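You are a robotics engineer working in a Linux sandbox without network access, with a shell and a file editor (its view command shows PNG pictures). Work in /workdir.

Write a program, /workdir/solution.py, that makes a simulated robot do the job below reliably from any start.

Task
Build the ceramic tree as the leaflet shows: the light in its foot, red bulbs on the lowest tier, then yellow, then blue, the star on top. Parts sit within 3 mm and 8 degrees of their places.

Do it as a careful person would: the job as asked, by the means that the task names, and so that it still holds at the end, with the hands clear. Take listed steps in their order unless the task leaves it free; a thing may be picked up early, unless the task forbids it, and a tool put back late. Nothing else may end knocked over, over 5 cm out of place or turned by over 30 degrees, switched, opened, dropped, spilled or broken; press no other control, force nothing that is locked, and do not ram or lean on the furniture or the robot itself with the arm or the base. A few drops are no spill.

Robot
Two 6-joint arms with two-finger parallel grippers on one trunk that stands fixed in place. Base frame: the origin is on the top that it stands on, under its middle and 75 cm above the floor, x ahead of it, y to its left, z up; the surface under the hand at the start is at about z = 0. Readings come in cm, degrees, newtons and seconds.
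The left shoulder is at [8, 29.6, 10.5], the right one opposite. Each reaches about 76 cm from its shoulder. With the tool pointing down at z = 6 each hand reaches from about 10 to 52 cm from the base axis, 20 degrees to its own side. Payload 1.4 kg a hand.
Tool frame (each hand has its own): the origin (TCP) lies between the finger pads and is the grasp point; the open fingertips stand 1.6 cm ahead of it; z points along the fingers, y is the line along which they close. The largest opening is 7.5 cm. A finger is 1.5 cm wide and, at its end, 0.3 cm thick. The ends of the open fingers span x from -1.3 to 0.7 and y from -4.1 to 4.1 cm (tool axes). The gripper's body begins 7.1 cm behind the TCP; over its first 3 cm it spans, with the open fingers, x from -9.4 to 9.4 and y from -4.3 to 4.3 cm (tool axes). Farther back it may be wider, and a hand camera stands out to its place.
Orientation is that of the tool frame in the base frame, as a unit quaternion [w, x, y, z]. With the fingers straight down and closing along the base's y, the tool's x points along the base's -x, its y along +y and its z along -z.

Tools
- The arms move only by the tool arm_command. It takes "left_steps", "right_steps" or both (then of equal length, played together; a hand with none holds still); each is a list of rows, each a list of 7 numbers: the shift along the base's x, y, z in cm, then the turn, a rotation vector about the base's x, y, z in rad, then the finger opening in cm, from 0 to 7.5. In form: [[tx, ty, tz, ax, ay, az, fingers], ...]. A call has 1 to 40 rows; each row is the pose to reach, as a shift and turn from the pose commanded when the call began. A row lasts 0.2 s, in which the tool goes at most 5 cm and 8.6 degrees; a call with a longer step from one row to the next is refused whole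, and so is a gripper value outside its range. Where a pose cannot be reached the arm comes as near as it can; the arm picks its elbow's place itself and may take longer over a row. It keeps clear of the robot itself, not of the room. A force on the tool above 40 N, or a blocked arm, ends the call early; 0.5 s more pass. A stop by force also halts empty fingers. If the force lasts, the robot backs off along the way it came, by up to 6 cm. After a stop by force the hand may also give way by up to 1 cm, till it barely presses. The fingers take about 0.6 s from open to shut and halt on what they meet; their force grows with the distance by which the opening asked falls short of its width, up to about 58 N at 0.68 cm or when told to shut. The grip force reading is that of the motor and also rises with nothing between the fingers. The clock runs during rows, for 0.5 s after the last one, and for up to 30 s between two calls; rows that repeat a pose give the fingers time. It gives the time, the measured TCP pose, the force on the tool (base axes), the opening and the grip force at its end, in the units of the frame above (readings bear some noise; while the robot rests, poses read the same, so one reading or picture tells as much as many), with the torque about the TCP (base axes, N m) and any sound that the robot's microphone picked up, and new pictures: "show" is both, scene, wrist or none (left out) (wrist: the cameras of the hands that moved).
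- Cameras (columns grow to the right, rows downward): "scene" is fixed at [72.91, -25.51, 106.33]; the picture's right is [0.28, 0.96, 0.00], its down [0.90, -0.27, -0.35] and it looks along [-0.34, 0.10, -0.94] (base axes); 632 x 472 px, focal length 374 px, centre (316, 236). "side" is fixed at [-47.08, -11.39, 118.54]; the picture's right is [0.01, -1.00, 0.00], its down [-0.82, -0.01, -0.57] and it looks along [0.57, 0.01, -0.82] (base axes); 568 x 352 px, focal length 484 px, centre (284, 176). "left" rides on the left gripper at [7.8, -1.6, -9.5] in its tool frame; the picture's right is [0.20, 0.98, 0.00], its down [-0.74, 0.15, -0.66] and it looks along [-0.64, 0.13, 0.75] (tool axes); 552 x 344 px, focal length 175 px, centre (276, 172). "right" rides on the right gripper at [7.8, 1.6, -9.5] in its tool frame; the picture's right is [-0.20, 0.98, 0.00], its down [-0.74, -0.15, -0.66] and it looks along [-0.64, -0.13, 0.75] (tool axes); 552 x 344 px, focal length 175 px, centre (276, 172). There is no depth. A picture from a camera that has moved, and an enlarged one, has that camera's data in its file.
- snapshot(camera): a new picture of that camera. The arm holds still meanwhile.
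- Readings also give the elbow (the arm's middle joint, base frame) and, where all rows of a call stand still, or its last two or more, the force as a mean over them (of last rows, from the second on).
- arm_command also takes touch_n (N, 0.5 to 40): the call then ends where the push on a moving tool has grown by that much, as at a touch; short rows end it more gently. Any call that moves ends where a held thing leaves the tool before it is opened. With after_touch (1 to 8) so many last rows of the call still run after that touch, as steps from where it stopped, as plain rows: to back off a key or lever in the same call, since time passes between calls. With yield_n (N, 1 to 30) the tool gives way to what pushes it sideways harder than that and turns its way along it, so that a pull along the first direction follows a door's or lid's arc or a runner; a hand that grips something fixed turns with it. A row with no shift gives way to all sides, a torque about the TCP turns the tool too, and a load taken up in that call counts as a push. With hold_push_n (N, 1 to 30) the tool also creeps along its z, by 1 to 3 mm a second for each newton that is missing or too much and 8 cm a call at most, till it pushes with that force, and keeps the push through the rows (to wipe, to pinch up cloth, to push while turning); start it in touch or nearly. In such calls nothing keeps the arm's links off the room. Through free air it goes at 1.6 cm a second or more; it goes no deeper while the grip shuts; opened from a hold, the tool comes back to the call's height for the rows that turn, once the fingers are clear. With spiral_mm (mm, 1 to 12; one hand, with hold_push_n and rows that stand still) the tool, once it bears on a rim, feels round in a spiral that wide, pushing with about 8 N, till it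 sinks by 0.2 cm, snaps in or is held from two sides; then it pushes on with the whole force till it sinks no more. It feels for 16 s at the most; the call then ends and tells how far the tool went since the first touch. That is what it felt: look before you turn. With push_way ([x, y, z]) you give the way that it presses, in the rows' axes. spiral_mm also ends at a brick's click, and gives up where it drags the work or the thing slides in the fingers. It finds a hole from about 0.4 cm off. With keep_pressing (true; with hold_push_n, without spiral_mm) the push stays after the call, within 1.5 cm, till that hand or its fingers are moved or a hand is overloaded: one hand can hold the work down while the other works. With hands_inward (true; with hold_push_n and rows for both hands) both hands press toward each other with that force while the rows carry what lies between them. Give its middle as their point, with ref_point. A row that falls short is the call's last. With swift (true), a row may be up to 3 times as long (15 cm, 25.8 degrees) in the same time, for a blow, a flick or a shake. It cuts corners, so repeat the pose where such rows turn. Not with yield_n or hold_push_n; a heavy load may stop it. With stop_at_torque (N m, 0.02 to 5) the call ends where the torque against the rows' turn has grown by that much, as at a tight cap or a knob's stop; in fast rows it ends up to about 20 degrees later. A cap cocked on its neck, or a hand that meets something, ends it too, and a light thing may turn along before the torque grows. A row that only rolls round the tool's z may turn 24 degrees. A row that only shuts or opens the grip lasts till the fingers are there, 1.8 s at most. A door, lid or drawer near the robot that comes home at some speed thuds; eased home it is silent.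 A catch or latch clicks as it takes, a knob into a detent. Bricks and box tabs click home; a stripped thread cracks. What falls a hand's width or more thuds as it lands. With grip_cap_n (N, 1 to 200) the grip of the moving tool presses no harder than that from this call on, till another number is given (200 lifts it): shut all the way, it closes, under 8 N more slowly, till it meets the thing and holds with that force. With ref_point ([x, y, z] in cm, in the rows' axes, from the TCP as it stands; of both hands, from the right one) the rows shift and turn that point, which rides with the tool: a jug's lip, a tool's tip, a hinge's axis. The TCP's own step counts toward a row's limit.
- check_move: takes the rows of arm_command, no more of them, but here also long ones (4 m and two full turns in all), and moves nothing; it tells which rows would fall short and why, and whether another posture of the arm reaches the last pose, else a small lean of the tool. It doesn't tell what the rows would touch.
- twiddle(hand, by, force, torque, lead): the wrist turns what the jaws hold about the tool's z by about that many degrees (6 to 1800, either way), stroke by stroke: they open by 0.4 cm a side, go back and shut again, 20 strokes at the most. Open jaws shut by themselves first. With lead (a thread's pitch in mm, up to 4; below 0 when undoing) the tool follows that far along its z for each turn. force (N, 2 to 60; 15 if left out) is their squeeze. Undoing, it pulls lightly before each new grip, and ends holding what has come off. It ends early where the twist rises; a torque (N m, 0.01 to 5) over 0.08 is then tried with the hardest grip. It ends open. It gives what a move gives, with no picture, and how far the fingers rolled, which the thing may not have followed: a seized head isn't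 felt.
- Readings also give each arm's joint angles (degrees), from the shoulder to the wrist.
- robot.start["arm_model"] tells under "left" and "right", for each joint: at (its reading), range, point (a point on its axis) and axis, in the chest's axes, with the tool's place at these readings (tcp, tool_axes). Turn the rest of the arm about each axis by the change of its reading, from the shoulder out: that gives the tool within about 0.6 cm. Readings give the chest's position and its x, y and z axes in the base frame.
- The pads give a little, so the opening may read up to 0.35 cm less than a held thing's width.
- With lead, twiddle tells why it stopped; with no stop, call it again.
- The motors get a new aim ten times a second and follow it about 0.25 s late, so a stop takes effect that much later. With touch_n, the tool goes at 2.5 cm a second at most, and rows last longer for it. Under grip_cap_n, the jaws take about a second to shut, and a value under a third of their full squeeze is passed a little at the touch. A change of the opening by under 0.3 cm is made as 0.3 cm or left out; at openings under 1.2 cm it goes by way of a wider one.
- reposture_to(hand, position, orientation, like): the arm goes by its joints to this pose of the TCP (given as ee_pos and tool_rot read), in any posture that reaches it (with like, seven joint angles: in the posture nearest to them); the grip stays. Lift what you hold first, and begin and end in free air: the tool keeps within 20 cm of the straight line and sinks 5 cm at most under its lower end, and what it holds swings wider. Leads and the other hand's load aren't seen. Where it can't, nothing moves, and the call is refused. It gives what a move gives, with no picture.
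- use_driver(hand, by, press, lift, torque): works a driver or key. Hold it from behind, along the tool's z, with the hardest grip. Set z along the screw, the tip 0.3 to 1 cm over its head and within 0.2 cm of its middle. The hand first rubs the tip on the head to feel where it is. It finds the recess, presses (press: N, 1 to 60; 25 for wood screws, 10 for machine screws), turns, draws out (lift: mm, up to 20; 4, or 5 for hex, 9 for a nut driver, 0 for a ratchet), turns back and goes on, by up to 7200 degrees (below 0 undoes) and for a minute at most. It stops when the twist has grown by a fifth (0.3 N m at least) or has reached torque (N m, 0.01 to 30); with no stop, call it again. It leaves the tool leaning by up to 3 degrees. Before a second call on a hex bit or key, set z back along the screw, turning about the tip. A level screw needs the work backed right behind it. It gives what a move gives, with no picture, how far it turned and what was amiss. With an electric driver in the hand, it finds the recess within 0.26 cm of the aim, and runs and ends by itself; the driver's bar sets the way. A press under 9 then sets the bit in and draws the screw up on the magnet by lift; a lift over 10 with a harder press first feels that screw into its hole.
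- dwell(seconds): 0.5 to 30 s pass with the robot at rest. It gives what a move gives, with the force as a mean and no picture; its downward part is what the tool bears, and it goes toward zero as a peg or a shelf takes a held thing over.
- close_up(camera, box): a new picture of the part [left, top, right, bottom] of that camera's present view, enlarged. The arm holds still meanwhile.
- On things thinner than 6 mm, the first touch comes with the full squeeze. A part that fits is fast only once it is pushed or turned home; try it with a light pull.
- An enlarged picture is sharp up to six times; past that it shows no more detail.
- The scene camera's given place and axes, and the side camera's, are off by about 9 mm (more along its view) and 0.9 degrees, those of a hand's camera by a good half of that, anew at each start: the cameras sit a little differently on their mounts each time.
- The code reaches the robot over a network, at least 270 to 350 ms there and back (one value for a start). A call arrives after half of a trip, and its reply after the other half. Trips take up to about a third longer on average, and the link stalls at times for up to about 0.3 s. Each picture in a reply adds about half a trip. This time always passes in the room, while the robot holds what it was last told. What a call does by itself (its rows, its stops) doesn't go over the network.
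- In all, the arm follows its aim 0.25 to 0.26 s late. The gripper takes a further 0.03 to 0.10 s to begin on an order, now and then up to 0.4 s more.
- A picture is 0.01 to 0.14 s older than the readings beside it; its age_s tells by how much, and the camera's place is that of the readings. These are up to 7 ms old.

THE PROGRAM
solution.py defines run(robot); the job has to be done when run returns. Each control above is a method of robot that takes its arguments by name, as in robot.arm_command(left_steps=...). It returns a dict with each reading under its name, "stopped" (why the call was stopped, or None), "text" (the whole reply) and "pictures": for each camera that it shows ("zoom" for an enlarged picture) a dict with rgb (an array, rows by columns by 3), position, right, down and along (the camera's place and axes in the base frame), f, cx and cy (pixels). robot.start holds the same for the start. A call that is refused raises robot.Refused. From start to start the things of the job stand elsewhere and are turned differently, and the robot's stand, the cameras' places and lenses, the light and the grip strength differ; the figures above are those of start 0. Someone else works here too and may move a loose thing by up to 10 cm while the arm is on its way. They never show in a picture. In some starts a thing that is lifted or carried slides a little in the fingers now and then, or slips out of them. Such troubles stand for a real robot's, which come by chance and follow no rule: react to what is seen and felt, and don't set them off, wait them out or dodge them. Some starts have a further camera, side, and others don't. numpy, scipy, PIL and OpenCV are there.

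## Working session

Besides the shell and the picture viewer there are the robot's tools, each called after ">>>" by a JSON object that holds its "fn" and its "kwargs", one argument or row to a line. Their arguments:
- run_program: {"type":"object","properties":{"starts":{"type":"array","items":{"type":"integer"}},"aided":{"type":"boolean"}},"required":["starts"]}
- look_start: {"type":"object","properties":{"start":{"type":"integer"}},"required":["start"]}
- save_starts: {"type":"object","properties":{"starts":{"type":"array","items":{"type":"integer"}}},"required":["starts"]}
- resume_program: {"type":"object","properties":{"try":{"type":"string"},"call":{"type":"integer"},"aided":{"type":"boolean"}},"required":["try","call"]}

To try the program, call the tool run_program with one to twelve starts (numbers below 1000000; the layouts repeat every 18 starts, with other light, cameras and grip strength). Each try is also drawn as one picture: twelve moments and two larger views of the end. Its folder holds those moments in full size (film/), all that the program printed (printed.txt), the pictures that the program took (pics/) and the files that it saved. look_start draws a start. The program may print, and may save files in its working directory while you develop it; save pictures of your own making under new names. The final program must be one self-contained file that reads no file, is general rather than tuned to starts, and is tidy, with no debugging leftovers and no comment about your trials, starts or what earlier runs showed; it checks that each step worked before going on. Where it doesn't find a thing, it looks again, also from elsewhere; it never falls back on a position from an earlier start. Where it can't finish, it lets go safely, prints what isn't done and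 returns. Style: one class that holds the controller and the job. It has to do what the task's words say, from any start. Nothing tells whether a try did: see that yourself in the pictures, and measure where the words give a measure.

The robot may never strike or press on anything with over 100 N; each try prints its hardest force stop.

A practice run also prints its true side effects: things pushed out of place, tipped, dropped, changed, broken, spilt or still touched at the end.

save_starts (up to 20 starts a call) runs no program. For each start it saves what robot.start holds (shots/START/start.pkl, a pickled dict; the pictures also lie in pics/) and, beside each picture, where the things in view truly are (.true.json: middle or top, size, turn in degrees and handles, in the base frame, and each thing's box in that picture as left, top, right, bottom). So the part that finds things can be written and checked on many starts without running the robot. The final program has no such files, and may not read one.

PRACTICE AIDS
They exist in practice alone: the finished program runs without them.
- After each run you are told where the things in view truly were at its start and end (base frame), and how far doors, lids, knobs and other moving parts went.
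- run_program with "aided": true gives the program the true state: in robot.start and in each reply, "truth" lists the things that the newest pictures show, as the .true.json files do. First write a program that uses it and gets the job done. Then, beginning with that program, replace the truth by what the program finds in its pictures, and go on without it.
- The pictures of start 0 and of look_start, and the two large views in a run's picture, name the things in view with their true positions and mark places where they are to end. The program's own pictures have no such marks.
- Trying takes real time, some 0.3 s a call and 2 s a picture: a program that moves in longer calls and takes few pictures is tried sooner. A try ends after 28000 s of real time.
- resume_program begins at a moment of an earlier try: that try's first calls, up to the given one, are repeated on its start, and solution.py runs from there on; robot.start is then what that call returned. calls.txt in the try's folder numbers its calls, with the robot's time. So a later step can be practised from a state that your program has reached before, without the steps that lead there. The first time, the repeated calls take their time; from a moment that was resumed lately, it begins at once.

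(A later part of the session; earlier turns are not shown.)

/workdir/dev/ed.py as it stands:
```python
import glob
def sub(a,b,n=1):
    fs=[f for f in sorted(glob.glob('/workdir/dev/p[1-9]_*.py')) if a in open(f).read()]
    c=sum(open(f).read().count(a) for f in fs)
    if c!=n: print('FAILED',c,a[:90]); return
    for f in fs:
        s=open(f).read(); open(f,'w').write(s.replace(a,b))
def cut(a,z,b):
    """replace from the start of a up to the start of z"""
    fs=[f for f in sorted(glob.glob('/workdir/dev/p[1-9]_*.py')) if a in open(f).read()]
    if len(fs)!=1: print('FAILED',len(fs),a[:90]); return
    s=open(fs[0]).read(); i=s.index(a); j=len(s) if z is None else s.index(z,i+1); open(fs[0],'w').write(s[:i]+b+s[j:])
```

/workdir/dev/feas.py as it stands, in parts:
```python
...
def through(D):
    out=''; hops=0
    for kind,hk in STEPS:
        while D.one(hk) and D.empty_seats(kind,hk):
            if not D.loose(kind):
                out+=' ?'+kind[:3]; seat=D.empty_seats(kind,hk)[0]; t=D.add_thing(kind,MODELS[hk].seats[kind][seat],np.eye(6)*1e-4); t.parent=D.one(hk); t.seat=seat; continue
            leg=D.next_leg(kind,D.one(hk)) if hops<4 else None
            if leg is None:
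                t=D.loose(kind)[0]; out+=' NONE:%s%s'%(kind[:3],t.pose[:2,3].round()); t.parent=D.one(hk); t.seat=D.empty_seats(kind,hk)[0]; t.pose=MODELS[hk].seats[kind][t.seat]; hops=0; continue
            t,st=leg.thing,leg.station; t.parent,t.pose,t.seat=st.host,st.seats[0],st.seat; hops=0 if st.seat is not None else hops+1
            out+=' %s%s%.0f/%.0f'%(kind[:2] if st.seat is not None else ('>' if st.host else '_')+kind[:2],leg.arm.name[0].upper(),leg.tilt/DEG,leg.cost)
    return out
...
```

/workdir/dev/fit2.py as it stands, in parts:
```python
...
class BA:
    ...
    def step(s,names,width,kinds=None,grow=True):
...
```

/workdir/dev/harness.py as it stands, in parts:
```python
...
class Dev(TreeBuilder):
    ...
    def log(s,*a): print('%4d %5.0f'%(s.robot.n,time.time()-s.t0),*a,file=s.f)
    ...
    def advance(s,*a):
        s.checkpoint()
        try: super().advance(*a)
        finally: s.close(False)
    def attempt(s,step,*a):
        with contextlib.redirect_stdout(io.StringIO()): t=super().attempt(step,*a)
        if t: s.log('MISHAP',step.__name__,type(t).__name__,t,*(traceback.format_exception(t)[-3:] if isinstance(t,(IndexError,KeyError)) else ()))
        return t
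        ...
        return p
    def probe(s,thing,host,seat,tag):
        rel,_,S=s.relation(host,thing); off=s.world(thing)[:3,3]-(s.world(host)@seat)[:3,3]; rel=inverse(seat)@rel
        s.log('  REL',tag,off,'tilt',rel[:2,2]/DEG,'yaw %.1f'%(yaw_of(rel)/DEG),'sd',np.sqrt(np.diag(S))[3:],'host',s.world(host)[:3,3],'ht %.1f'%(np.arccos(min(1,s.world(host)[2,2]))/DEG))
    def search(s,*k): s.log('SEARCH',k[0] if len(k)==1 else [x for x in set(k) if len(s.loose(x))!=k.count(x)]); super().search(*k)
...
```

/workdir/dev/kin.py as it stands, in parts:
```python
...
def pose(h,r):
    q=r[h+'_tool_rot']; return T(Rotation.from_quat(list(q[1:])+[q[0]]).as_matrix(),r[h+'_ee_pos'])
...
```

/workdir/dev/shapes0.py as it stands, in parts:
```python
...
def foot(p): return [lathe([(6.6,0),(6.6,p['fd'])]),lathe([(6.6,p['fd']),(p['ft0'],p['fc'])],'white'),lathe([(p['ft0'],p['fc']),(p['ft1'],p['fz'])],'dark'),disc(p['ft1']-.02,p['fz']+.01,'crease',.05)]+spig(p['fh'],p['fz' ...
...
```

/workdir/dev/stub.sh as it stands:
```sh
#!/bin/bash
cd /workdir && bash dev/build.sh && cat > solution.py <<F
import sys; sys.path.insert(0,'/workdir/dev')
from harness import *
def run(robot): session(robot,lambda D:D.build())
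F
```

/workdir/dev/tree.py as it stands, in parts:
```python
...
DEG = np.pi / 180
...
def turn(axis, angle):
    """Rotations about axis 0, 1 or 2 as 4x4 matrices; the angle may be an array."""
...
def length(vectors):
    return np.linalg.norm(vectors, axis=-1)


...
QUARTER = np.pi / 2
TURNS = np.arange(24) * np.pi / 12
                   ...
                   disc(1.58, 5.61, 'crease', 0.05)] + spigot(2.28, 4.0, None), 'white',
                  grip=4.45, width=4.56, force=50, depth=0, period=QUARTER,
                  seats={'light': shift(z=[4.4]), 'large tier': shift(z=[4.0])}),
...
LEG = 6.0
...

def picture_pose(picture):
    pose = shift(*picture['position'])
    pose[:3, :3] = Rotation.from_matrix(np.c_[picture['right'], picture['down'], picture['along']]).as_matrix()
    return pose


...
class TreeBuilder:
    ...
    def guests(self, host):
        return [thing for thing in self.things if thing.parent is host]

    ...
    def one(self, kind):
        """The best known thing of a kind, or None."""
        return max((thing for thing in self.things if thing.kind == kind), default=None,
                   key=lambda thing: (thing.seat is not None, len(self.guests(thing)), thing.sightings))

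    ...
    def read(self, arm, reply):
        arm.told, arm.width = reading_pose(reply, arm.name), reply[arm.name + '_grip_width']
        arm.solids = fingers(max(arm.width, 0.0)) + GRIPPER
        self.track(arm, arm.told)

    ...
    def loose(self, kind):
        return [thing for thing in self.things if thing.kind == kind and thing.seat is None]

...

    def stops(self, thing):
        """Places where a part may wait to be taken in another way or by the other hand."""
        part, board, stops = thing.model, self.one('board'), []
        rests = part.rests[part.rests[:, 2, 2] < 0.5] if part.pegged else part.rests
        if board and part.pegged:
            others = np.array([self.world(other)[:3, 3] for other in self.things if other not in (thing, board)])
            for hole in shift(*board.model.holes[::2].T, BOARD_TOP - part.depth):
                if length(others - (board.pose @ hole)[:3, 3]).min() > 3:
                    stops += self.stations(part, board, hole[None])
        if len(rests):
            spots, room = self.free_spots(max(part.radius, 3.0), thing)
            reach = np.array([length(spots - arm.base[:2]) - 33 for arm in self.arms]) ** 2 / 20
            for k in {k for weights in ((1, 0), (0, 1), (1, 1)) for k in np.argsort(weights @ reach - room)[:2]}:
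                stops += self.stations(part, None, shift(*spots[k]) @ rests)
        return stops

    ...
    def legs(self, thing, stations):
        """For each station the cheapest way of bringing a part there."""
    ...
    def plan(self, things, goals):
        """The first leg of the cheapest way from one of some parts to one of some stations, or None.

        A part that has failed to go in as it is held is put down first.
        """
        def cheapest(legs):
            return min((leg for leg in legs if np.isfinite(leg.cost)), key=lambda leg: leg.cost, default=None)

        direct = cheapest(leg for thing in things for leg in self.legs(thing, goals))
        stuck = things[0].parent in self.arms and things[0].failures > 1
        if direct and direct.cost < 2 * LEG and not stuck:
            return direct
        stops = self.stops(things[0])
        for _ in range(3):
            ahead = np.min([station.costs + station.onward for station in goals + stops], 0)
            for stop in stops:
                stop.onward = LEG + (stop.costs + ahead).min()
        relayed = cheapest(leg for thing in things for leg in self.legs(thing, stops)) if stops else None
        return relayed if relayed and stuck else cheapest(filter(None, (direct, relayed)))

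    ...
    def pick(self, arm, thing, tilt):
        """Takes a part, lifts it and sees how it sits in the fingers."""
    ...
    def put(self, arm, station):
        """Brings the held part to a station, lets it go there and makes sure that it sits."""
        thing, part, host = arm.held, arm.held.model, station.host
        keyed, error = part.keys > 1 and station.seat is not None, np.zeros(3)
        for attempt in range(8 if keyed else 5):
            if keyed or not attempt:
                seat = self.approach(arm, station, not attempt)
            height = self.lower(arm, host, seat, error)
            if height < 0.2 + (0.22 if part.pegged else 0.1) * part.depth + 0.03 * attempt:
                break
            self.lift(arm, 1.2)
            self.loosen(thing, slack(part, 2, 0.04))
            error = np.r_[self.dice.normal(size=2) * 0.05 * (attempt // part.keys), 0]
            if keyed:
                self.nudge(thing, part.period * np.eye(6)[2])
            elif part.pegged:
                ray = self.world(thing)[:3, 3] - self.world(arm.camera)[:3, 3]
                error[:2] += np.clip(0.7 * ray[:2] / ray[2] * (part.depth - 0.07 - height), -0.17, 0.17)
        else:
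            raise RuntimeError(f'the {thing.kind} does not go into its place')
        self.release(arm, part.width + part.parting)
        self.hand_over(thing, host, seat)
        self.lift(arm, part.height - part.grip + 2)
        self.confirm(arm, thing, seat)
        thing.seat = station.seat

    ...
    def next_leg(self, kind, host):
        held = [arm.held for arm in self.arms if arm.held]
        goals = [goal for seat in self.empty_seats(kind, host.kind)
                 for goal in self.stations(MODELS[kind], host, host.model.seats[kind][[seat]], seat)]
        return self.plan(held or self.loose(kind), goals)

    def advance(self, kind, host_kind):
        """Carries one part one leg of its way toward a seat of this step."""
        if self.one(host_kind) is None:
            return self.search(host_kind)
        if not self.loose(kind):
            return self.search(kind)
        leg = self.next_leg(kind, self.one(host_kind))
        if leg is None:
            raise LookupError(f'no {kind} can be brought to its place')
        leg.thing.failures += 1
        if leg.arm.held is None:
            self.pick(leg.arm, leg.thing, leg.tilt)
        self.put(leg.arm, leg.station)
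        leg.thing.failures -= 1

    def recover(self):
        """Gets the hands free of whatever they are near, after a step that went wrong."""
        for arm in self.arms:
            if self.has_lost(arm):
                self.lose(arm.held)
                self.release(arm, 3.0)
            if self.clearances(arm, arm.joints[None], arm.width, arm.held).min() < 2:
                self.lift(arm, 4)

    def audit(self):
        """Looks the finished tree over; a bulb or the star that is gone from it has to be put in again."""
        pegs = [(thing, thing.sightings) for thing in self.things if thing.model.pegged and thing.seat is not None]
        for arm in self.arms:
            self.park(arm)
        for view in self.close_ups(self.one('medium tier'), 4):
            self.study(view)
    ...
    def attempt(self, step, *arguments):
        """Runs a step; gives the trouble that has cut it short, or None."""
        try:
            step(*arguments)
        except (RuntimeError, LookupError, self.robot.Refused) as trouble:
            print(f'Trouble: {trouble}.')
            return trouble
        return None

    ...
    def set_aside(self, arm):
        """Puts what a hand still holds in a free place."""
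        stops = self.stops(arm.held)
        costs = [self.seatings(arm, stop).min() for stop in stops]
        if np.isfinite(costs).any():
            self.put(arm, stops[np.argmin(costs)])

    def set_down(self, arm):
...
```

View /workdir/tmp/m.png

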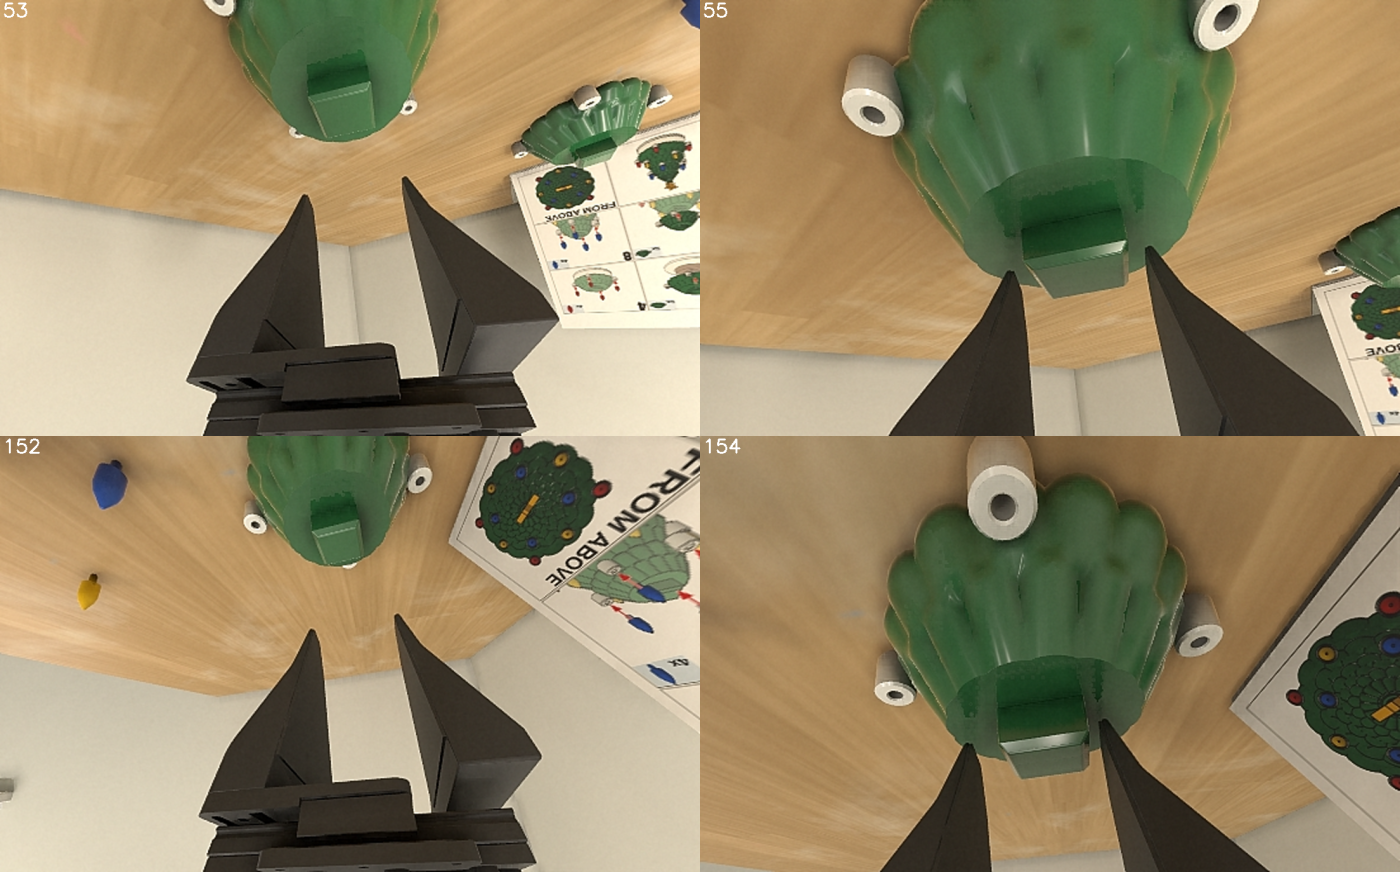

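```bash
cd /workdir/dev && python3 - <<'E'
from ed import *
sub("grip=4.45, width=4.56, force=50, depth=0, period=QUARTER,","grip=4.45, width=4.56, force=50, depth=0, period=QUARTER, rests=turn(2, TURNS[:6:2]),")
sub('''            reach = np.array([length(spots - arm.base[:2]) - 33 for arm in self.arms]) ** 2 / 20
            for k in {k for weights in ((1, 0), (0, 1), (1, 1)) for k in np.argsort(weights @ reach - room)[:2]}:
''','''            costs = np.array([(1, 0), (0, 1), (1, 1)]) @ self.unhandiness(spots) - room
            for k in np.unique(np.argsort(costs)[:, :2]):
''')
sub('''    def stops(self, thing):''','''    def unhandiness(self, spots):
        """For each arm how ill some spots suit it to work at: too near, too far or too close to the stand."""
        reach = np.array([length(spots - arm.base[:2]) for arm in self.arms])
        return ((reach - 35) / 5.5) ** 2 + (np.maximum(28 - length(spots), 0) / 4) ** 2

    def stops(self, thing):''')
sub('''        def cheapest(legs):
            return min((leg for leg in legs if np.isfinite(leg.cost)), key=lambda leg: leg.cost, default=None)

''','')
sub('''def picture_pose(picture):''','''def cheapest(legs):
    return min((leg for leg in legs if leg and np.isfinite(leg.cost)), key=lambda leg: leg.cost, default=None)


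def picture_pose(picture):''')
sub('cheapest(filter(None, (direct, relayed)))','cheapest((direct, relayed))')
cut('    def advance(self','    def recover(','''    def advance(self, kind, host_kind):
        """Carries one part one leg of its way toward a seat of this step."""
        host = self.one(host_kind)
        for arm in self.arms:
            if arm.held and arm.held.kind != kind:
                return self.set_aside(arm)
        if host is None or not self.loose(kind):
            return self.search(kind if host else host_kind)
        leg = self.resiting(host) or self.next_leg(kind, host)
        if leg is None:
            raise LookupError(f'no {kind} can be brought to its place')
        leg.thing.failures += 1
        if leg.arm.held is None:
            self.pick(leg.arm, leg.thing, leg.tilt)
        self.put(leg.arm, leg.station)
        leg.thing.failures -= 1

    def resiting(self, foot):
        """The leg that takes a bare foot from an unhandy place to one where the hands get all around the tree."""
        if foot.parent or self.guests(foot) or foot.failures > 1 or any(arm.held for arm in self.arms):
            return None
        if self.unhandiness(foot.pose[:2, 3]).min() < LEG:
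            return None
        stops = self.stops(foot)
        for stop in stops:
            unhandiness = self.unhandiness(stop.seats[0, :2, 3]).min()
            stop.onward = unhandiness if unhandiness < LEG / 2 else np.inf
        return cheapest(self.legs(foot, stops))

''')
sub('''        if np.isfinite(costs).any():
            self.put(arm, stops[np.argmin(costs)])
''','''        if not np.isfinite(costs).any():
            raise LookupError(f'there is no place for the {arm.held.kind}')
        self.put(arm, stops[np.argmin(costs)])
''')
sub('except (RuntimeError, LookupError, self.robot.Refused)','except (RuntimeError, LookupError, ValueError, self.robot.Refused)')
sub('            elif part.pegged:\n','            elif part.pegged and height > part.depth - 0.4:\n')
E
cd .. && python3 - <<'E'
s=open('dev/harness.py').read()
s=s.replace("(IndexError,KeyError)","(IndexError,KeyError,ValueError)")
s=s.replace("    def probe(s","""    def resiting(s,foot):
        p=super().resiting(foot)
        if p: s.log('PLAN foot',foot.pose[:3,3].round(1),p.arm.name,'tilt %.0f cost %.1f'%(p.tilt/DEG,p.cost),'-> table',p.station.seats[0,:3,3])
        return p
    def probe(s""")
open('dev/harness.py','w').write(s)
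s=open('dev/feas.py').read()
s=s.replace("leg=D.next_leg(kind,D.one(hk)) if","leg=(D.resiting(D.one(hk)) or D.next_leg(kind,D.one(hk))) if").replace("leg.tilt/DEG,leg.cost)","leg.tilt/DEG,leg.cost)+(str(t.pose[:2,3]) if t.kind=='foot' else '')")
open('dev/feas.py','w').write(s)
E
bash dev/stub.sh; export OMP_NUM_THREADS=1 OPENBLAS_NUM_THREADS=1; time python3 dev/feas.py 17 2 5 6
```

```text
2 [ 23. -32.]  _liR7/3[ 40. -40.] liR22/3 ?lar reR15/3 reR15/3 reR15/3 reR15/4 meR30/3 yeR15/3 yeR22/4 yeR15/4 yeR22/4 smR30/3 blR22/4 blR22/5 blR22/5 blR-68/10 tiR38/3 stR38/4
5 [58.  7.]  _liL45/6[ 32. -24.] liR7/3 NONE:lar[ 80. -16.] reR7/3 reR7/3 reR-7/4 reR30/5 NONE:med[81. 11.] yeR15/3 yeR15/4 yeR22/4 yeR30/4 smR38/4 blR22/4 blR30/4 blL45/5 blR-60/10 tiR38/4 stR38/4
6 [52. -1.]  _liR30/3[ 40. -20.] liR30/4 NONE:lar[79. -9.] reR15/3 reR-7/4 reR38/4 reR38/5 meL52/4 yeR15/3 yeR22/4 yeR30/4 yeR52/7 smR22/3 blR22/3 blR45/5 blL68/7 blR-22/12 tiR38/3 stR38/4
real	0m14.509s
user	0m14.148s
sys	0m0.142s
```

>>> {"fn": "run_program", "kwargs": {
  "starts": [36,37,38,39,40,43,44,45,46,48,49,50]
}}

```text
start 36: the program ran to its end; ended at 182 s after 109 calls; force stops 0; side effects: none; picture: runs/019_start36/film.png
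truly, at the start (base frame, cm): tree foot middle [38.5, -22.3, 2.8], turned -45.0 degrees; battery light middle [36.5, -39.7, 1.3], turned -81.0 degrees; large tree tier middle [68.2, -40.9, 3.0], turned 154.0 degrees; red peg bulb middle [21.0, -17.1, 1.9], turned 170.0 degrees; red peg bulb middle [38.1, 12.9, 1.9], turned -68.0 degrees; red peg bulb middle [37.1, 2.8, 1.9], turned -63.0 degrees; red peg bulb middle [51.1, -35.5, 1.9], turned -108.0 degrees; medium tree tier middle [58.0, -24.0, 2.8], turned -45.0 degrees; yellow peg bulb middle [52.7, -10.8, 1.9], turned -172.0 degrees; yellow peg bulb middle [10.5, 5.4, 1.9], turned 50.0 degrees; yellow peg bulb middle [44.3, -5.8, 1.9], turned -15.0 degrees; yellow peg bulb middle [48.9, -16.6, 1.9], turned -89.0 degrees; small tree tier middle [5.5, 11.3, 2.6], turned 46.0 degrees; blue peg bulb middle [46.8, -13.5, 1.9], turned -90.0 degrees; blue peg bulb middle [21.5, -25.0, 1.9], turned -109.0 degrees; blue peg bulb middle [50.2, -29.4, 1.9], turned -69.0 degrees
truly, at the end (base frame, cm): tree foot middle [38.5, -22.3, 2.8], turned -45.0 degrees; battery light middle [38.6, -22.2, 5.7], turned -7.0 degrees; large tree tier middle [38.8, -40.2, 3.0], turned -166.0 degrees; red peg bulb middle [21.0, -17.1, 1.9], turned 170.0 degrees; red peg bulb middle [38.1, 12.9, 1.9], turned -68.0 degrees; red peg bulb middle [37.1, 2.8, 1.9], turned -63.0 degrees; red peg bulb middle [51.1, -35.5, 1.9], turned -108.0 degrees; medium tree tier middle [58.0, -24.0, 2.8], turned -45.0 degrees; yellow peg bulb middle [52.7, -10.8, 1.9], turned -172.0 degrees; yellow peg bulb middle [10.5, 5.4, 1.9], turned 50.0 degrees; yellow peg bulb middle [44.3, -5.8, 1.9], turned -15.0 degrees; yellow peg bulb middle [48.9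, -16.6, 1.9], turned -89.0 degrees; small tree tier middle [5.5, 11.3, 2.6], turned 46.0 degrees; blue peg bulb middle [46.8, -13.5, 1.9], turned -90.0 degrees; blue peg bulb middle [21.5, -25.0, 1.9], turned -109.0 degrees; blue peg bulb middle [50.2, -29.4, 1.9], turned -69.0 degrees
EXC AttributeError: 'NoneType' object has no attribute 'model'

start 37: the program ran to its end; ended at 794 s after 464 calls; force stops 0; side effects: none; picture: runs/019_start37/film.png
truly, at the start (base frame, cm): tree foot middle [28.4, -29.5, 2.8], turned 132.0 degrees; battery light middle [45.4, -35.7, 1.3], turned 43.0 degrees; large tree tier middle [51.4, -51.1, 3.0], turned 2.0 degrees; red peg bulb middle [24.7, 8.3, 1.9], turned 66.0 degrees; red peg bulb middle [43.2, -24.8, 1.9], turned -149.0 degrees; red peg bulb middle [8.4, 14.5, 1.9], turned -133.0 degrees; red peg bulb middle [39.3, -37.5, 1.9], turned 141.0 degrees; medium tree tier middle [58.5, -26.2, 2.8], turned -38.0 degrees; yellow peg bulb middle [51.4, -15.9, 1.9], turned 48.0 degrees; yellow peg bulb middle [33.2, 14.8, 1.9], turned 170.0 degrees; yellow peg bulb middle [9.7, -3.8, 1.9], turned -39.0 degrees; yellow peg bulb middle [30.7, 4.8, 1.9], turned 46.0 degrees; small tree tier middle [17.7, -22.2, 2.6], turned -46.0 degrees; blue peg bulb middle [38.3, -8.8, 1.9], turned 144.0 degrees; blue peg bulb middle [49.2, -9.1, 1.9], turned 18.0 degrees; blue peg bulb middle [42.6, -5.6, 1.9], turned 80.0 degrees
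truly, at the end (base frame, cm): tree foot middle [28.4, -29.5, 2.8], turned 132.0 degrees; large tree tier middle [28.4, -29.5, 7.0], turned 41.0 degrees; red peg bulb middle [27.9, -36.6, 6.6], turned -99.0 degrees; red peg bulb middle [35.5, -30.0, 6.6], turned 153.0 degrees; red peg bulb middle [21.2, -29.0, 6.6], turned 177.0 degrees; red peg bulb middle [28.9, -22.3, 6.6], turned -147.0 degrees; medium tree tier middle [28.3, -29.4, 11.2], turned 41.0 degrees; yellow peg bulb middle [32.7, -25.6, 11.0], turned 29.0 degrees; yellow peg bulb middle [24.6, -25.1, 11.0], turned 91.0 degrees; yellow peg bulb middle [24.0, -33.2, 11.0], turned -164.0 degrees; yellow peg bulb middle [32.1, -33.7, 11.0], turned -19.0 degrees; small tree tier middle [28.3, -29.3, 15.0], turned 41.0 degrees; blue peg bulb middle [32.8, -29.6, 15.0], turned 81.0 degrees; blue peg bulb middle [28.6, -24.9, 15.0], turned 72.0 degrees; blue peg bulb middle [23.9, -29.0, 15.0], turned 76.0 degrees; blue peg bulb middle [28.1, -33.8, 15.0], turned -123.0 degrees
The tree is built.

start 38: the program ran to its end; ended at 1142 s after 648 calls; force stops 0; side effects: none; picture: runs/019_start38/film.png
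truly, at the start (base frame, cm): tree foot middle [22.8, -31.1, 2.8], turned -127.0 degrees; battery light middle [51.7, -44.7, 1.3], turned -108.0 degrees; large tree tier middle [59.9, -53.8, 3.0], turned -54.0 degrees; red peg bulb middle [16.3, 6.4, 1.9], turned -1.0 degrees; red peg bulb middle [27.6, 7.6, 1.9], turned -168.0 degrees; red peg bulb middle [38.5, -4.2, 1.9], turned 136.0 degrees; red peg bulb middle [21.5, -17.2, 1.9], turned 178.0 degrees; medium tree tier middle [55.8, -28.8, 2.8], turned -16.0 degrees; yellow peg bulb middle [43.0, -19.6, 1.9], turned -111.0 degrees; yellow peg bulb middle [15.5, 12.5, 1.9], turned 64.0 degrees; yellow peg bulb middle [39.8, -22.3, 1.9], turned 45.0 degrees; yellow peg bulb middle [33.0, -21.9, 1.9], turned -1.0 degrees; small tree tier middle [5.8, 9.4, 2.6], turned 57.0 degrees; blue peg bulb middle [32.7, -27.5, 1.9], turned -135.0 degrees; blue peg bulb middle [13.5, -23.8, 1.9], turned -104.0 degrees; blue peg bulb middle [30.0, -20.0, 1.9], turned 164.0 degrees
truly, at the end (base frame, cm): tree foot middle [39.7, -39.5, 2.8], turned -120.0 degrees; large tree tier middle [39.7, -39.5, 7.0], turned -30.0 degrees; red peg bulb middle [46.6, -37.7, 6.6], turned -17.0 degrees; red peg bulb middle [37.9, -32.6, 6.6], turned 130.0 degrees; red peg bulb middle [32.8, -41.3, 6.6], turned 157.0 degrees; medium tree tier middle [39.7, -39.5, 11.2], turned -31.0 degrees; yellow peg bulb middle [34.8, -36.5, 11.0], turned -144.0 degrees; yellow peg bulb middle [42.7, -34.5, 11.0], turned 1.0 degrees; small tree tier middle [23.7, 12.2, 2.6], turned -45.0 degrees; blue peg bulb middle [32.7, -27.5, 1.9], turned -135.0 degrees; blue peg bulb middle [30.0, -20.0, 1.9], turned 164.0 degrees; blue peg bulb middle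 [6.6, -13.4, 1.9], turned -54.0 degrees; tree tip middle [48.8, -14.6, 2.6], turned -4.0 degrees; gold star middle [18.1, -2.0, 3.3], turned 47.0 degrees
Not done: 1 x small tier on the medium tier.
Not done: 4 x blue bulb on the small tier.
Not done: 1 x tip on the small tier.
Not done: 1 x star on the tip.

start 39: the program ran to its end; ended at 563 s after 362 calls; force stops 0; side effects: none; picture: runs/019_start39/film.png
truly, at the start (base frame, cm): tree foot middle [37.0, -24.8, 2.8], turned -131.0 degrees; battery light middle [33.6, -43.1, 1.3], turned -7.0 degrees; large tree tier middle [51.3, -45.7, 3.0], turned -157.0 degrees; red peg bulb middle [41.9, -11.5, 1.9], turned -163.0 degrees; red peg bulb middle [11.9, -0.2, 1.9], turned 138.0 degrees; red peg bulb middle [27.1, 9.6, 1.9], turned 48.0 degrees; red peg bulb middle [28.4, 2.9, 1.9], turned -96.0 degrees; medium tree tier middle [58.9, -28.6, 2.8], turned -49.0 degrees; yellow peg bulb middle [50.1, -21.6, 1.9], turned -51.0 degrees; yellow peg bulb middle [47.2, -7.5, 1.9], turned -109.0 degrees; yellow peg bulb middle [20.3, -18.8, 1.9], turned 44.0 degrees; yellow peg bulb middle [14.8, 0.1, 0.6], turned 43.0 degrees; small tree tier middle [12.1, 10.0, 2.6], turned -46.0 degrees; blue peg bulb middle [31.4, 16.4, 1.9], turned -127.0 degrees; blue peg bulb middle [27.0, -35.5, 1.9], turned -70.0 degrees; blue peg bulb middle [24.9, 20.6, 1.9], turned 152.0 degrees
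truly, at the end (base frame, cm): tree foot middle [37.0, -24.8, 2.8], turned -131.0 degrees; battery light middle [37.1, -24.7, 5.7], turned -92.0 degrees; large tree tier middle [37.0, -24.8, 7.0], turned -40.0 degrees; red peg bulb middle [36.4, -17.7, 6.6], turned -67.0 degrees; red peg bulb middle [44.1, -24.2, 6.6], turned 8.0 degrees; red peg bulb middle [29.9, -25.4, 6.6], turned -122.0 degrees; medium tree tier middle [37.0, -24.7, 11.2], turned 50.0 degrees; yellow peg bulb middle [33.2, -29.1, 11.0], turned -76.0 degrees; yellow peg bulb middle [40.7, -20.3, 11.0], turned -120.0 degrees; yellow peg bulb middle [32.6, -21.0, 11.0], turned 4.0 degrees; yellow peg bulb middle [29.5, 7.6, 0.6], turned 45.0 degrees; small tree tier middle [12.1, 10.0, 2.6], turned -46.0 degrees; blue peg bulb middle [31.4, 16.4, 1.9], turned -127.0 degrees; blue peg bulb middle [27.0, -35.5, 1.9], turned -70.0 degrees; blue peg bulb middle [24.9, 20.6, 1.9], turned 152.0 degrees; blue peg bulb middle [44.7, -13.6, 1.9], turned -56.0 degrees
Not done: 1 x yellow bulb on the medium tier.
Not done: 1 x small tier on the medium tier.
Not done: 4 x blue bulb on the small tier.
Not done: 1 x tip on the small tier.
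Not done: 1 x star on the tip.

start 40: the program ran to its end; ended at 810 s after 499 calls; force stops 0; side effects: none; picture: runs/019_start40/film.png
truly, at the start (base frame, cm): tree foot middle [37.7, -22.8, 2.8], turned -41.0 degrees; battery light middle [53.1, -13.4, 1.3], turned -25.0 degrees; large tree tier middle [51.3, -45.7, 3.0], turned -54.0 degrees; red peg bulb middle [33.4, -33.0, 1.9], turned -18.0 degrees; red peg bulb middle [44.2, -12.3, 1.9], turned -77.0 degrees; red peg bulb middle [48.0, -11.7, 1.9], turned 152.0 degrees; red peg bulb middle [46.7, -7.8, 1.9], turned 41.0 degrees; medium tree tier middle [59.6, -29.5, 2.8], turned -147.0 degrees; yellow peg bulb middle [39.8, -37.3, 1.9], turned -75.0 degrees; yellow peg bulb middle [29.4, -33.4, 1.9], turned 47.0 degrees; yellow peg bulb middle [40.1, -7.6, 1.9], turned 81.0 degrees; yellow peg bulb middle [19.4, -26.9, 1.9], turned 156.0 degrees; small tree tier middle [25.2, 16.8, 2.6], turned 35.0 degrees; blue peg bulb middle [27.8, 7.7, 1.9], turned -48.0 degrees; blue peg bulb middle [48.0, -34.4, 1.9], turned -78.0 degrees; blue peg bulb middle [23.0, 3.9, 2.5], turned 123.0 degrees
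truly, at the end (base frame, cm): tree foot middle [37.7, -22.8, 2.8], turned -41.0 degrees; battery light middle [37.7, -22.8, 5.7], turned -37.0 degrees; large tree tier middle [37.6, -22.8, 7.0], turned 49.0 degrees; red peg bulb middle [38.1, -29.9, 6.6], turned -58.0 degrees; red peg bulb middle [30.5, -23.2, 6.6], turned -89.0 degrees; red peg bulb middle [37.2, -15.7, 6.6], turned -130.0 degrees; red peg bulb middle [44.7, -22.4, 6.6], turned -1.0 degrees; medium tree tier middle [37.7, -22.7, 11.2], turned -131.0 degrees; yellow peg bulb middle [33.4, -18.9, 11.0], turned -145.0 degrees; yellow peg bulb middle [41.5, -18.4, 11.0], turned 93.0 degrees; yellow peg bulb middle [33.9, -27.1, 11.0], turned 99.0 degrees; yellow peg bulb middle [41.9, -26.5, 11.0], turned -170.0 degrees; small tree tier middle [37.8, -22.7, 15.0], turned 49.0 degrees; blue peg bulb middle [37.5, -18.3, 15.0], turned -1.0 degrees; blue peg bulb middle [33.3, -23.0, 15.0], turned -122.0 degrees; blue peg bulb middle [42.2, -22.4, 15.0], turned 35.0 degrees
The tree is built.

start 43: the program ran to its end; ended at 886 s after 560 calls; force stops 0; side effects: none; picture: runs/019_start43/film.png
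truly, at the start (base frame, cm): tree foot middle [40.8, -19.0, 2.8], turned -49.0 degrees; battery light middle [50.9, -36.8, 1.3], turned 24.0 degrees; large tree tier middle [59.1, -46.4, 3.0], turned 136.0 degrees; red peg bulb middle [28.3, -29.9, 1.9], turned -18.0 degrees; red peg bulb middle [43.6, -0.8, 1.9], turned 104.0 degrees; red peg bulb middle [45.6, -8.9, 1.9], turned 126.0 degrees; medium tree tier middle [58.0, -24.0, 2.8], turned -45.0 degrees; yellow peg bulb middle [38.2, 3.8, 1.9], turned -95.0 degrees; yellow peg bulb middle [14.8, -29.4, 1.9], turned -110.0 degrees; yellow peg bulb middle [32.1, -36.2, 1.9], turned 27.0 degrees; yellow peg bulb middle [34.7, -3.4, 1.9], turned -125.0 degrees; small tree tier middle [16.2, 8.9, 2.6], turned 17.0 degrees; blue peg bulb middle [29.3, -21.9, 1.9], turned 173.0 degrees; blue peg bulb middle [45.4, -29.1, 1.9], turned 76.0 degrees; blue peg bulb middle [24.6, 5.1, 1.9], turned -121.0 degrees; blue peg bulb middle [49.4, -30.7, 1.9], turned -125.0 degrees
truly, at the end (base frame, cm): tree foot middle [40.8, -19.0, 2.8], turned -49.0 degrees; battery light middle [40.8, -18.9, 5.7], turned 96.0 degrees; large tree tier middle [40.8, -18.9, 7.0], turned -139.0 degrees; red peg bulb middle [33.7, -18.4, 6.6], turned -51.0 degrees; red peg bulb middle [41.3, -11.8, 6.6], turned 132.0 degrees; red peg bulb middle [47.9, -19.4, 6.6], turned 150.0 degrees; red peg bulb middle [40.3, -26.0, 6.6], turned 168.0 degrees; medium tree tier middle [40.8, -18.9, 11.2], turned 41.0 degrees; yellow peg bulb middle [36.4, -22.7, 11.0], turned -109.0 degrees; yellow peg bulb middle [45.2, -15.1, 11.0], turned 53.0 degrees; yellow peg bulb middle [37.0, -14.5, 11.0], turned -174.0 degrees; small tree tier middle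 [40.9, -18.9, 15.0], turned -49.0 degrees; blue peg bulb middle [40.5, -23.3, 15.0], turned 71.0 degrees; blue peg bulb middle [36.4, -18.5, 15.0], turned -167.0 degrees; blue peg bulb middle [41.2, -14.4, 15.0], turned -84.0 degrees; tree tip middle [40.9, -18.8, 18.6], turned -139.0 degrees
The tree is built.

start 44: the program ran to its end; ended at 823 s after 489 calls; force stops 0; side effects: none; picture: runs/019_start44/film.png
truly, at the start (base frame, cm): tree foot middle [37.0, -32.8, 2.8], turned 59.0 degrees; battery light middle [15.2, -19.9, 1.3], turned 155.0 degrees; large tree tier middle [49.4, -50.0, 3.0], turned 62.0 degrees; red peg bulb middle [9.4, -6.3, 1.9], turned 146.0 degrees; red peg bulb middle [31.0, 5.0, 1.9], turned 130.0 degrees; red peg bulb middle [40.6, -8.7, 1.9], turned 105.0 degrees; red peg bulb middle [38.9, 0.1, 1.9], turned 59.0 degrees; medium tree tier middle [64.6, -37.6, 2.8], turned -175.0 degrees; yellow peg bulb middle [50.3, -22.3, 1.9], turned -47.0 degrees; yellow peg bulb middle [15.2, -10.8, 1.9], turned 178.0 degrees; yellow peg bulb middle [50.5, -9.4, 1.9], turned 110.0 degrees; yellow peg bulb middle [28.4, -25.9, 1.9], turned -75.0 degrees; small tree tier middle [10.7, 4.6, 2.6], turned -58.0 degrees; blue peg bulb middle [34.9, -17.7, 1.9], turned -16.0 degrees; blue peg bulb middle [32.1, -1.1, 1.9], turned 24.0 degrees; blue peg bulb middle [42.4, -4.8, 1.9], turned 30.0 degrees
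truly, at the end (base frame, cm): tree foot middle [37.0, -32.8, 2.8], turned 59.0 degrees; battery light middle [37.0, -32.7, 5.7], turned 123.0 degrees; large tree tier middle [37.0, -32.8, 7.0], turned 60.0 degrees; red peg bulb middle [35.2, -25.9, 6.6], turned -138.0 degrees; red peg bulb middle [38.9, -39.7, 6.6], turned 45.0 degrees; medium tree tier middle [37.1, -32.8, 11.2], turned 149.0 degrees; yellow peg bulb middle [32.1, -29.8, 11.0], turned -33.0 degrees; yellow peg bulb middle [42.0, -35.7, 11.0], turned 102.0 degrees; yellow peg bulb middle [40.0, -27.8, 11.0], turned 138.0 degrees; yellow peg bulb middle [34.1, -37.7, 11.0], turned 0.0 degrees; small tree tier middle [37.1, -32.7, 15.0], turned 148.0 degrees; blue peg bulb middle [38.1, -37.0, 15.0], turned -16.0 degrees; blue peg bulb middle [41.5, -31.7, 15.0], turned -24.0 degrees; blue peg bulb middle [32.8, -33.8, 15.0], turned 28.0 degrees; blue peg bulb middle [36.0, -28.4, 15.0], turned -36.0 degrees; tree tip middle [37.2, -32.7, 18.6], turned 148.0 degrees
The tree is built.

start 45: the program ran to its end; ended at 714 s after 440 calls; force stops 0; side effects: none; picture: runs/019_start45/film.png
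truly, at the start (base frame, cm): tree foot middle [36.8, -26.3, 2.8], turned -46.0 degrees; battery light middle [49.5, -36.5, 1.3], turned 110.0 degrees; large tree tier middle [56.4, -45.0, 3.0], turned -41.0 degrees; red peg bulb middle [19.8, -22.8, 1.9], turned -140.0 degrees; red peg bulb middle [20.8, 7.6, 1.9], turned -28.0 degrees; red peg bulb middle [30.4, 6.7, 1.9], turned -86.0 degrees; red peg bulb middle [24.6, -30.1, 1.9], turned -38.0 degrees; medium tree tier middle [58.0, -24.0, 2.8], turned -45.0 degrees; yellow peg bulb middle [30.3, -20.3, 1.9], turned -45.0 degrees; yellow peg bulb middle [50.9, -17.5, 1.9], turned -55.0 degrees; yellow peg bulb middle [9.5, -3.8, 1.9], turned -153.0 degrees; yellow peg bulb middle [23.5, -26.9, 1.9], turned 127.0 degrees; small tree tier middle [17.1, 19.1, 2.6], turned 177.0 degrees; blue peg bulb middle [30.4, -37.5, 1.9], turned -131.0 degrees; blue peg bulb middle [13.1, -1.9, 0.6], turned -139.0 degrees; blue peg bulb middle [45.5, -11.7, 1.9], turned 132.0 degrees
truly, at the end (base frame, cm): tree foot middle [36.8, -26.3, 2.8], turned -46.0 degrees; large tree tier middle [36.8, -26.2, 7.0], turned 44.0 degrees; red peg bulb middle [36.9, -19.1, 6.6], turned -51.0 degrees; red peg bulb middle [29.7, -26.0, 6.6], turned -46.0 degrees; red peg bulb middle [43.9, -26.4, 6.6], turned -150.0 degrees; medium tree tier middle [36.7, -26.2, 11.2], turned -47.0 degrees; yellow peg bulb middle [32.5, -30.1, 11.0], turned -12.0 degrees; yellow peg bulb middle [32.8, -22.0, 11.0], turned 117.0 degrees; yellow peg bulb middle [40.9, -22.3, 11.0], turned -146.0 degrees; small tree tier middle [36.7, -26.2, 15.0], turned 134.0 degrees; blue peg bulb middle [36.8, -21.8, 15.0], turned -44.0 degrees; blue peg bulb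 middle [27.5, 8.0, 0.6], turned -135.0 degrees; blue peg bulb middle [32.3, -26.2, 15.0], turned 116.0 degrees; blue peg bulb middle [41.2, -26.3, 15.0], turned 59.0 degrees; tree tip middle [42.5, -4.5, 2.6], turned 30.0 degrees; gold star middle [19.9, -1.6, 3.3], turned 45.0 degrees
Not done: 1 x blue bulb on the small tier.
Not done: 1 x tip on the small tier.
Not done: 1 x star on the tip.

start 46: the program ran to its end; ended at 732 s after 432 calls; force stops 0; side effects: none; picture: runs/019_start46/film.png
truly, at the start (base frame, cm): tree foot middle [15.2, -10.2, 2.8], turned 23.0 degrees; battery light middle [29.1, -3.3, 1.3], turned 110.0 degrees; large tree tier middle [44.0, -38.7, 3.0], turned -163.0 degrees; red peg bulb middle [45.5, 15.9, 1.9], turned 130.0 degrees; red peg bulb middle [44.3, 1.3, 1.9], turned 42.0 degrees; red peg bulb middle [38.1, -0.8, 1.9], turned 130.0 degrees; red peg bulb middle [48.8, 12.4, 1.9], turned -137.0 degrees; medium tree tier middle [42.0, -16.9, 2.8], turned -94.0 degrees; yellow peg bulb middle [20.3, 12.7, 1.9], turned -167.0 degrees; yellow peg bulb middle [46.6, 27.0, 0.6], turned -139.0 degrees; yellow peg bulb middle [39.5, 47.4, 1.9], turned 144.0 degrees; small tree tier middle [50.0, 41.3, 2.6], turned -62.0 degrees; blue peg bulb middle [45.1, -3.7, 1.9], turned 59.0 degrees; blue peg bulb middle [33.7, 30.5, 1.9], turned -2.0 degrees; blue peg bulb middle [46.1, 21.3, 1.9], turned 31.0 degrees; tree tip middle [11.8, 9.8, 2.6], turned 38.0 degrees
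truly, at the end (base frame, cm): tree foot middle [36.2, 39.2, 2.8], turned 119.0 degrees; battery light middle [36.2, 39.2, 5.7], turned 140.0 degrees; large tree tier middle [36.2, 39.2, 7.0], turned -61.0 degrees; red peg bulb middle [43.1, 37.3, 6.6], turned 99.0 degrees; red peg bulb middle [34.3, 32.4, 6.6], turned 101.0 degrees; red peg bulb middle [38.2, 46.1, 6.6], turned 175.0 degrees; red peg bulb middle [29.3, 41.2, 6.6], turned -152.0 degrees; medium tree tier middle [36.2, 39.2, 11.2], turned 27.0 degrees; yellow peg bulb middle [31.1, 36.7, 11.0], turned -139.0 degrees; yellow peg bulb middle [46.6, 27.0, 0.6], turned -139.0 degrees; yellow peg bulb middle [38.8, 34.1, 11.0], turned -39.0 degrees; yellow peg bulb middle [33.6, 44.4, 11.0], turned -85.0 degrees; small tree tier middle [50.0, 41.3, 2.6], turned -62.0 degrees; blue peg bulb middle [33.7, 30.5, 1.9], turned -2.0 degrees; blue peg bulb middle [46.1, 21.3, 1.9], turned 31.0 degrees; tree tip middle [11.8, 9.8, 2.6], turned 38.0 degrees
Not done: 1 x yellow bulb on the medium tier.
Not done: 1 x small tier on the medium tier.
Not done: 4 x blue bulb on the small tier.
Not done: 1 x tip on the small tier.
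Not done: 1 x star on the tip.

start 48: the program ran to its end; ended at 1119 s after 648 calls; force stops 0; side effects: none; picture: runs/019_start48/film.png
truly, at the start (base frame, cm): tree foot middle [37.7, -2.2, 2.8], turned -97.0 degrees; battery light middle [40.7, -35.6, 1.3], turned -92.0 degrees; large tree tier middle [23.8, -37.6, 3.0], turned 54.0 degrees; red peg bulb middle [20.3, -5.7, 1.9], turned 82.0 degrees; red peg bulb middle [18.4, 0.9, 1.9], turned 91.0 degrees; red peg bulb middle [11.5, -3.4, 1.9], turned 87.0 degrees; red peg bulb middle [11.0, -10.9, 1.9], turned 54.0 degrees; medium tree tier middle [43.9, -18.8, 2.8], turned -89.0 degrees; yellow peg bulb middle [23.3, 29.1, 1.9], turned -152.0 degrees; yellow peg bulb middle [14.9, 2.9, 1.9], turned 62.0 degrees; yellow peg bulb middle [40.5, 17.2, 1.9], turned -52.0 degrees; yellow peg bulb middle [48.3, 22.3, 1.9], turned 114.0 degrees; small tree tier middle [24.4, 40.6, 2.6], turned -54.0 degrees; blue peg bulb middle [24.9, 20.9, 1.9], turned -159.0 degrees; blue peg bulb middle [23.7, -11.8, 1.9], turned 168.0 degrees; blue peg bulb middle [41.6, 40.3, 1.9], turned 21.0 degrees
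truly, at the end (base frame, cm): tree foot middle [37.7, -2.2, 2.8], turned -97.0 degrees; battery light middle [37.7, -2.2, 5.7], turned -68.0 degrees; large tree tier middle [37.6, -2.2, 7.0], turned 84.0 degrees; red peg bulb middle [43.2, 2.3, 6.6], turned 5.0 degrees; medium tree tier middle [37.6, -2.2, 11.2], turned -6.0 degrees; yellow peg bulb middle [43.3, -2.8, 11.0], turned -144.0 degrees; yellow peg bulb middle [38.3, 3.6, 11.0], turned -127.0 degrees; small tree tier middle [37.6, -2.1, 15.0], turned -6.0 degrees; blue peg bulb middle [40.5, -5.6, 15.0], turned -111.0 degrees; blue peg bulb middle [41.1, 0.7, 15.0], turned -80.0 degrees; blue peg bulb middle [34.9, 1.4, 15.0], turned 141.0 degrees; tree tip middle [37.7, -2.1, 18.6], turned 173.0 degrees; gold star middle [37.7, -2.1, 22.6], turned -7.0 degrees
The tree is built.

start 49: the program ran to its end; ended at 277 s after 185 calls; force stops 0; side effects: none; picture: runs/019_start49/film.png
truly, at the start (base frame, cm): tree foot middle [31.5, -3.0, 2.8], turned -90.0 degrees; battery light middle [41.9, -2.4, 1.3], turned -151.0 degrees; large tree tier middle [32.9, -35.8, 3.0], turned -80.0 degrees; red peg bulb middle [11.6, 20.0, 1.9], turned -134.0 degrees; red peg bulb middle [44.5, 17.3, 1.9], turned 68.0 degrees; red peg bulb middle [19.1, -4.2, 1.9], turned -114.0 degrees; red peg bulb middle [47.1, 24.7, 1.9], turned -115.0 degrees; medium tree tier middle [33.7, -19.4, 2.8], turned -86.0 degrees; yellow peg bulb middle [45.7, 29.8, 1.9], turned -154.0 degrees; yellow peg bulb middle [47.7, -3.3, 1.9], turned 120.0 degrees; yellow peg bulb middle [50.0, -12.9, 1.9], turned -86.0 degrees; yellow peg bulb middle [46.6, 21.2, 1.9], turned 145.0 degrees; small tree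 tier middle [25.1, 44.7, 2.6], turned 64.0 degrees; blue peg bulb middle [25.3, 32.0, 1.9], turned 152.0 degrees; blue peg bulb middle [44.2, 13.3, 1.9], turned 47.0 degrees; blue peg bulb middle [35.3, 28.0, 0.6], turned 0.0 degrees
truly, at the end (base frame, cm): tree foot middle [31.5, -3.0, 2.8], turned -90.0 degrees; large tree tier middle [31.5, -3.0, 7.0], turned 0.0 degrees; red peg bulb middle [11.6, 20.0, 1.9], turned -134.0 degrees; red peg bulb middle [36.6, 2.1, 6.6], turned -7.0 degrees; red peg bulb middle [26.5, -8.0, 6.6], turned -157.0 degrees; red peg bulb middle [26.5, 2.1, 6.6], turned 170.0 degrees; medium tree tier middle [33.7, -19.4, 2.8], turned -86.0 degrees; yellow peg bulb middle [45.7, 29.8, 1.9], turned -154.0 degrees; yellow peg bulb middle [47.7, -3.3, 1.9], turned 120.0 degrees; yellow peg bulb middle [50.0, -12.9, 1.9], turned -86.0 degrees; yellow peg bulb middle [46.6, 21.2, 1.9], turned 145.0 degrees; small tree tier middle [25.1, 44.7, 2.6], turned 64.0 degrees; blue peg bulb middle [25.3, 32.0, 1.9], turned 152.0 degrees; blue peg bulb middle [44.2, 13.3, 1.9], turned 47.0 degrees; blue peg bulb middle [35.3, 28.0, 0.6], turned 0.0 degrees; blue peg bulb middle [33.5, 35.7, 1.9], turned -57.0 degrees
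Not done: 1 x red bulb on the large tier.
Not done: 1 x medium tier on the large tier.
Not done: 4 x yellow bulb on the medium tier.
Not done: 1 x small tier on the medium tier.
Not done: 4 x blue bulb on the small tier.
Not done: 1 x tip on the small tier.
Not done: 1 x star on the tip.

start 50: the program ran to its end; ended at 855 s after 527 calls; force stops 0; side effects: none; picture: runs/019_start50/film.png
truly, at the start (base frame, cm): tree foot middle [36.0, -25.9, 2.8], turned -46.0 degrees; battery light middle [26.1, -37.2, 1.3], turned -176.0 degrees; large tree tier middle [50.9, -52.7, 3.0], turned -72.0 degrees; red peg bulb middle [18.8, -15.7, 1.9], turned 113.0 degrees; red peg bulb middle [26.5, 3.3, 1.9], turned 44.0 degrees; red peg bulb middle [22.6, 5.0, 1.9], turned -72.0 degrees; red peg bulb middle [37.9, 1.8, 1.9], turned 127.0 degrees; medium tree tier middle [56.8, -24.0, 2.8], turned -42.0 degrees; yellow peg bulb middle [39.4, -14.6, 1.9], turned -139.0 degrees; yellow peg bulb middle [7.2, -3.0, 1.9], turned 27.0 degrees; yellow peg bulb middle [43.0, -42.2, 1.9], turned 129.0 degrees; yellow peg bulb middle [20.2, -23.1, 1.9], turned -59.0 degrees; small tree tier middle [17.3, 9.7, 2.6], turned -38.0 degrees; blue peg bulb middle [45.7, -29.7, 1.9], turned 150.0 degrees; blue peg bulb middle [33.0, 10.3, 1.9], turned -116.0 degrees; blue peg bulb middle [11.8, 0.1, 1.9], turned -163.0 degrees
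truly, at the end (base frame, cm): tree foot middle [36.0, -25.9, 2.8], turned -46.0 degrees; large tree tier middle [36.0, -25.8, 7.0], turned 43.0 degrees; red peg bulb middle [28.9, -25.6, 6.6], turned 42.0 degrees; red peg bulb middle [36.2, -18.7, 6.6], turned -44.0 degrees; red peg bulb middle [43.1, -26.1, 6.6], turned 78.0 degrees; medium tree tier middle [36.0, -25.8, 11.2], turned 43.0 degrees; yellow peg bulb middle [32.1, -21.6, 11.0], turned -126.0 degrees; yellow peg bulb middle [39.9, -30.0, 11.0], turned -124.0 degrees; yellow peg bulb middle [31.8, -29.7, 11.0], turned 128.0 degrees; yellow peg bulb middle [40.2, -21.9, 11.0], turned -31.0 degrees; small tree tier middle [36.0, -25.7, 15.0], turned -47.0 degrees; blue peg bulb middle [40.4, -25.9, 15.0], turned 42.0 degrees; blue peg bulb middle [31.5, -25.5, 15.0], turned -164.0 degrees; blue peg bulb middle [36.1, -21.3, 15.0], turned 150.0 degrees; blue peg bulb middle [35.8, -30.2, 15.0], turned 48.0 degrees; tree tip middle [36.0, -25.7, 18.6], turned -47.0 degrees
The tree is built.
```

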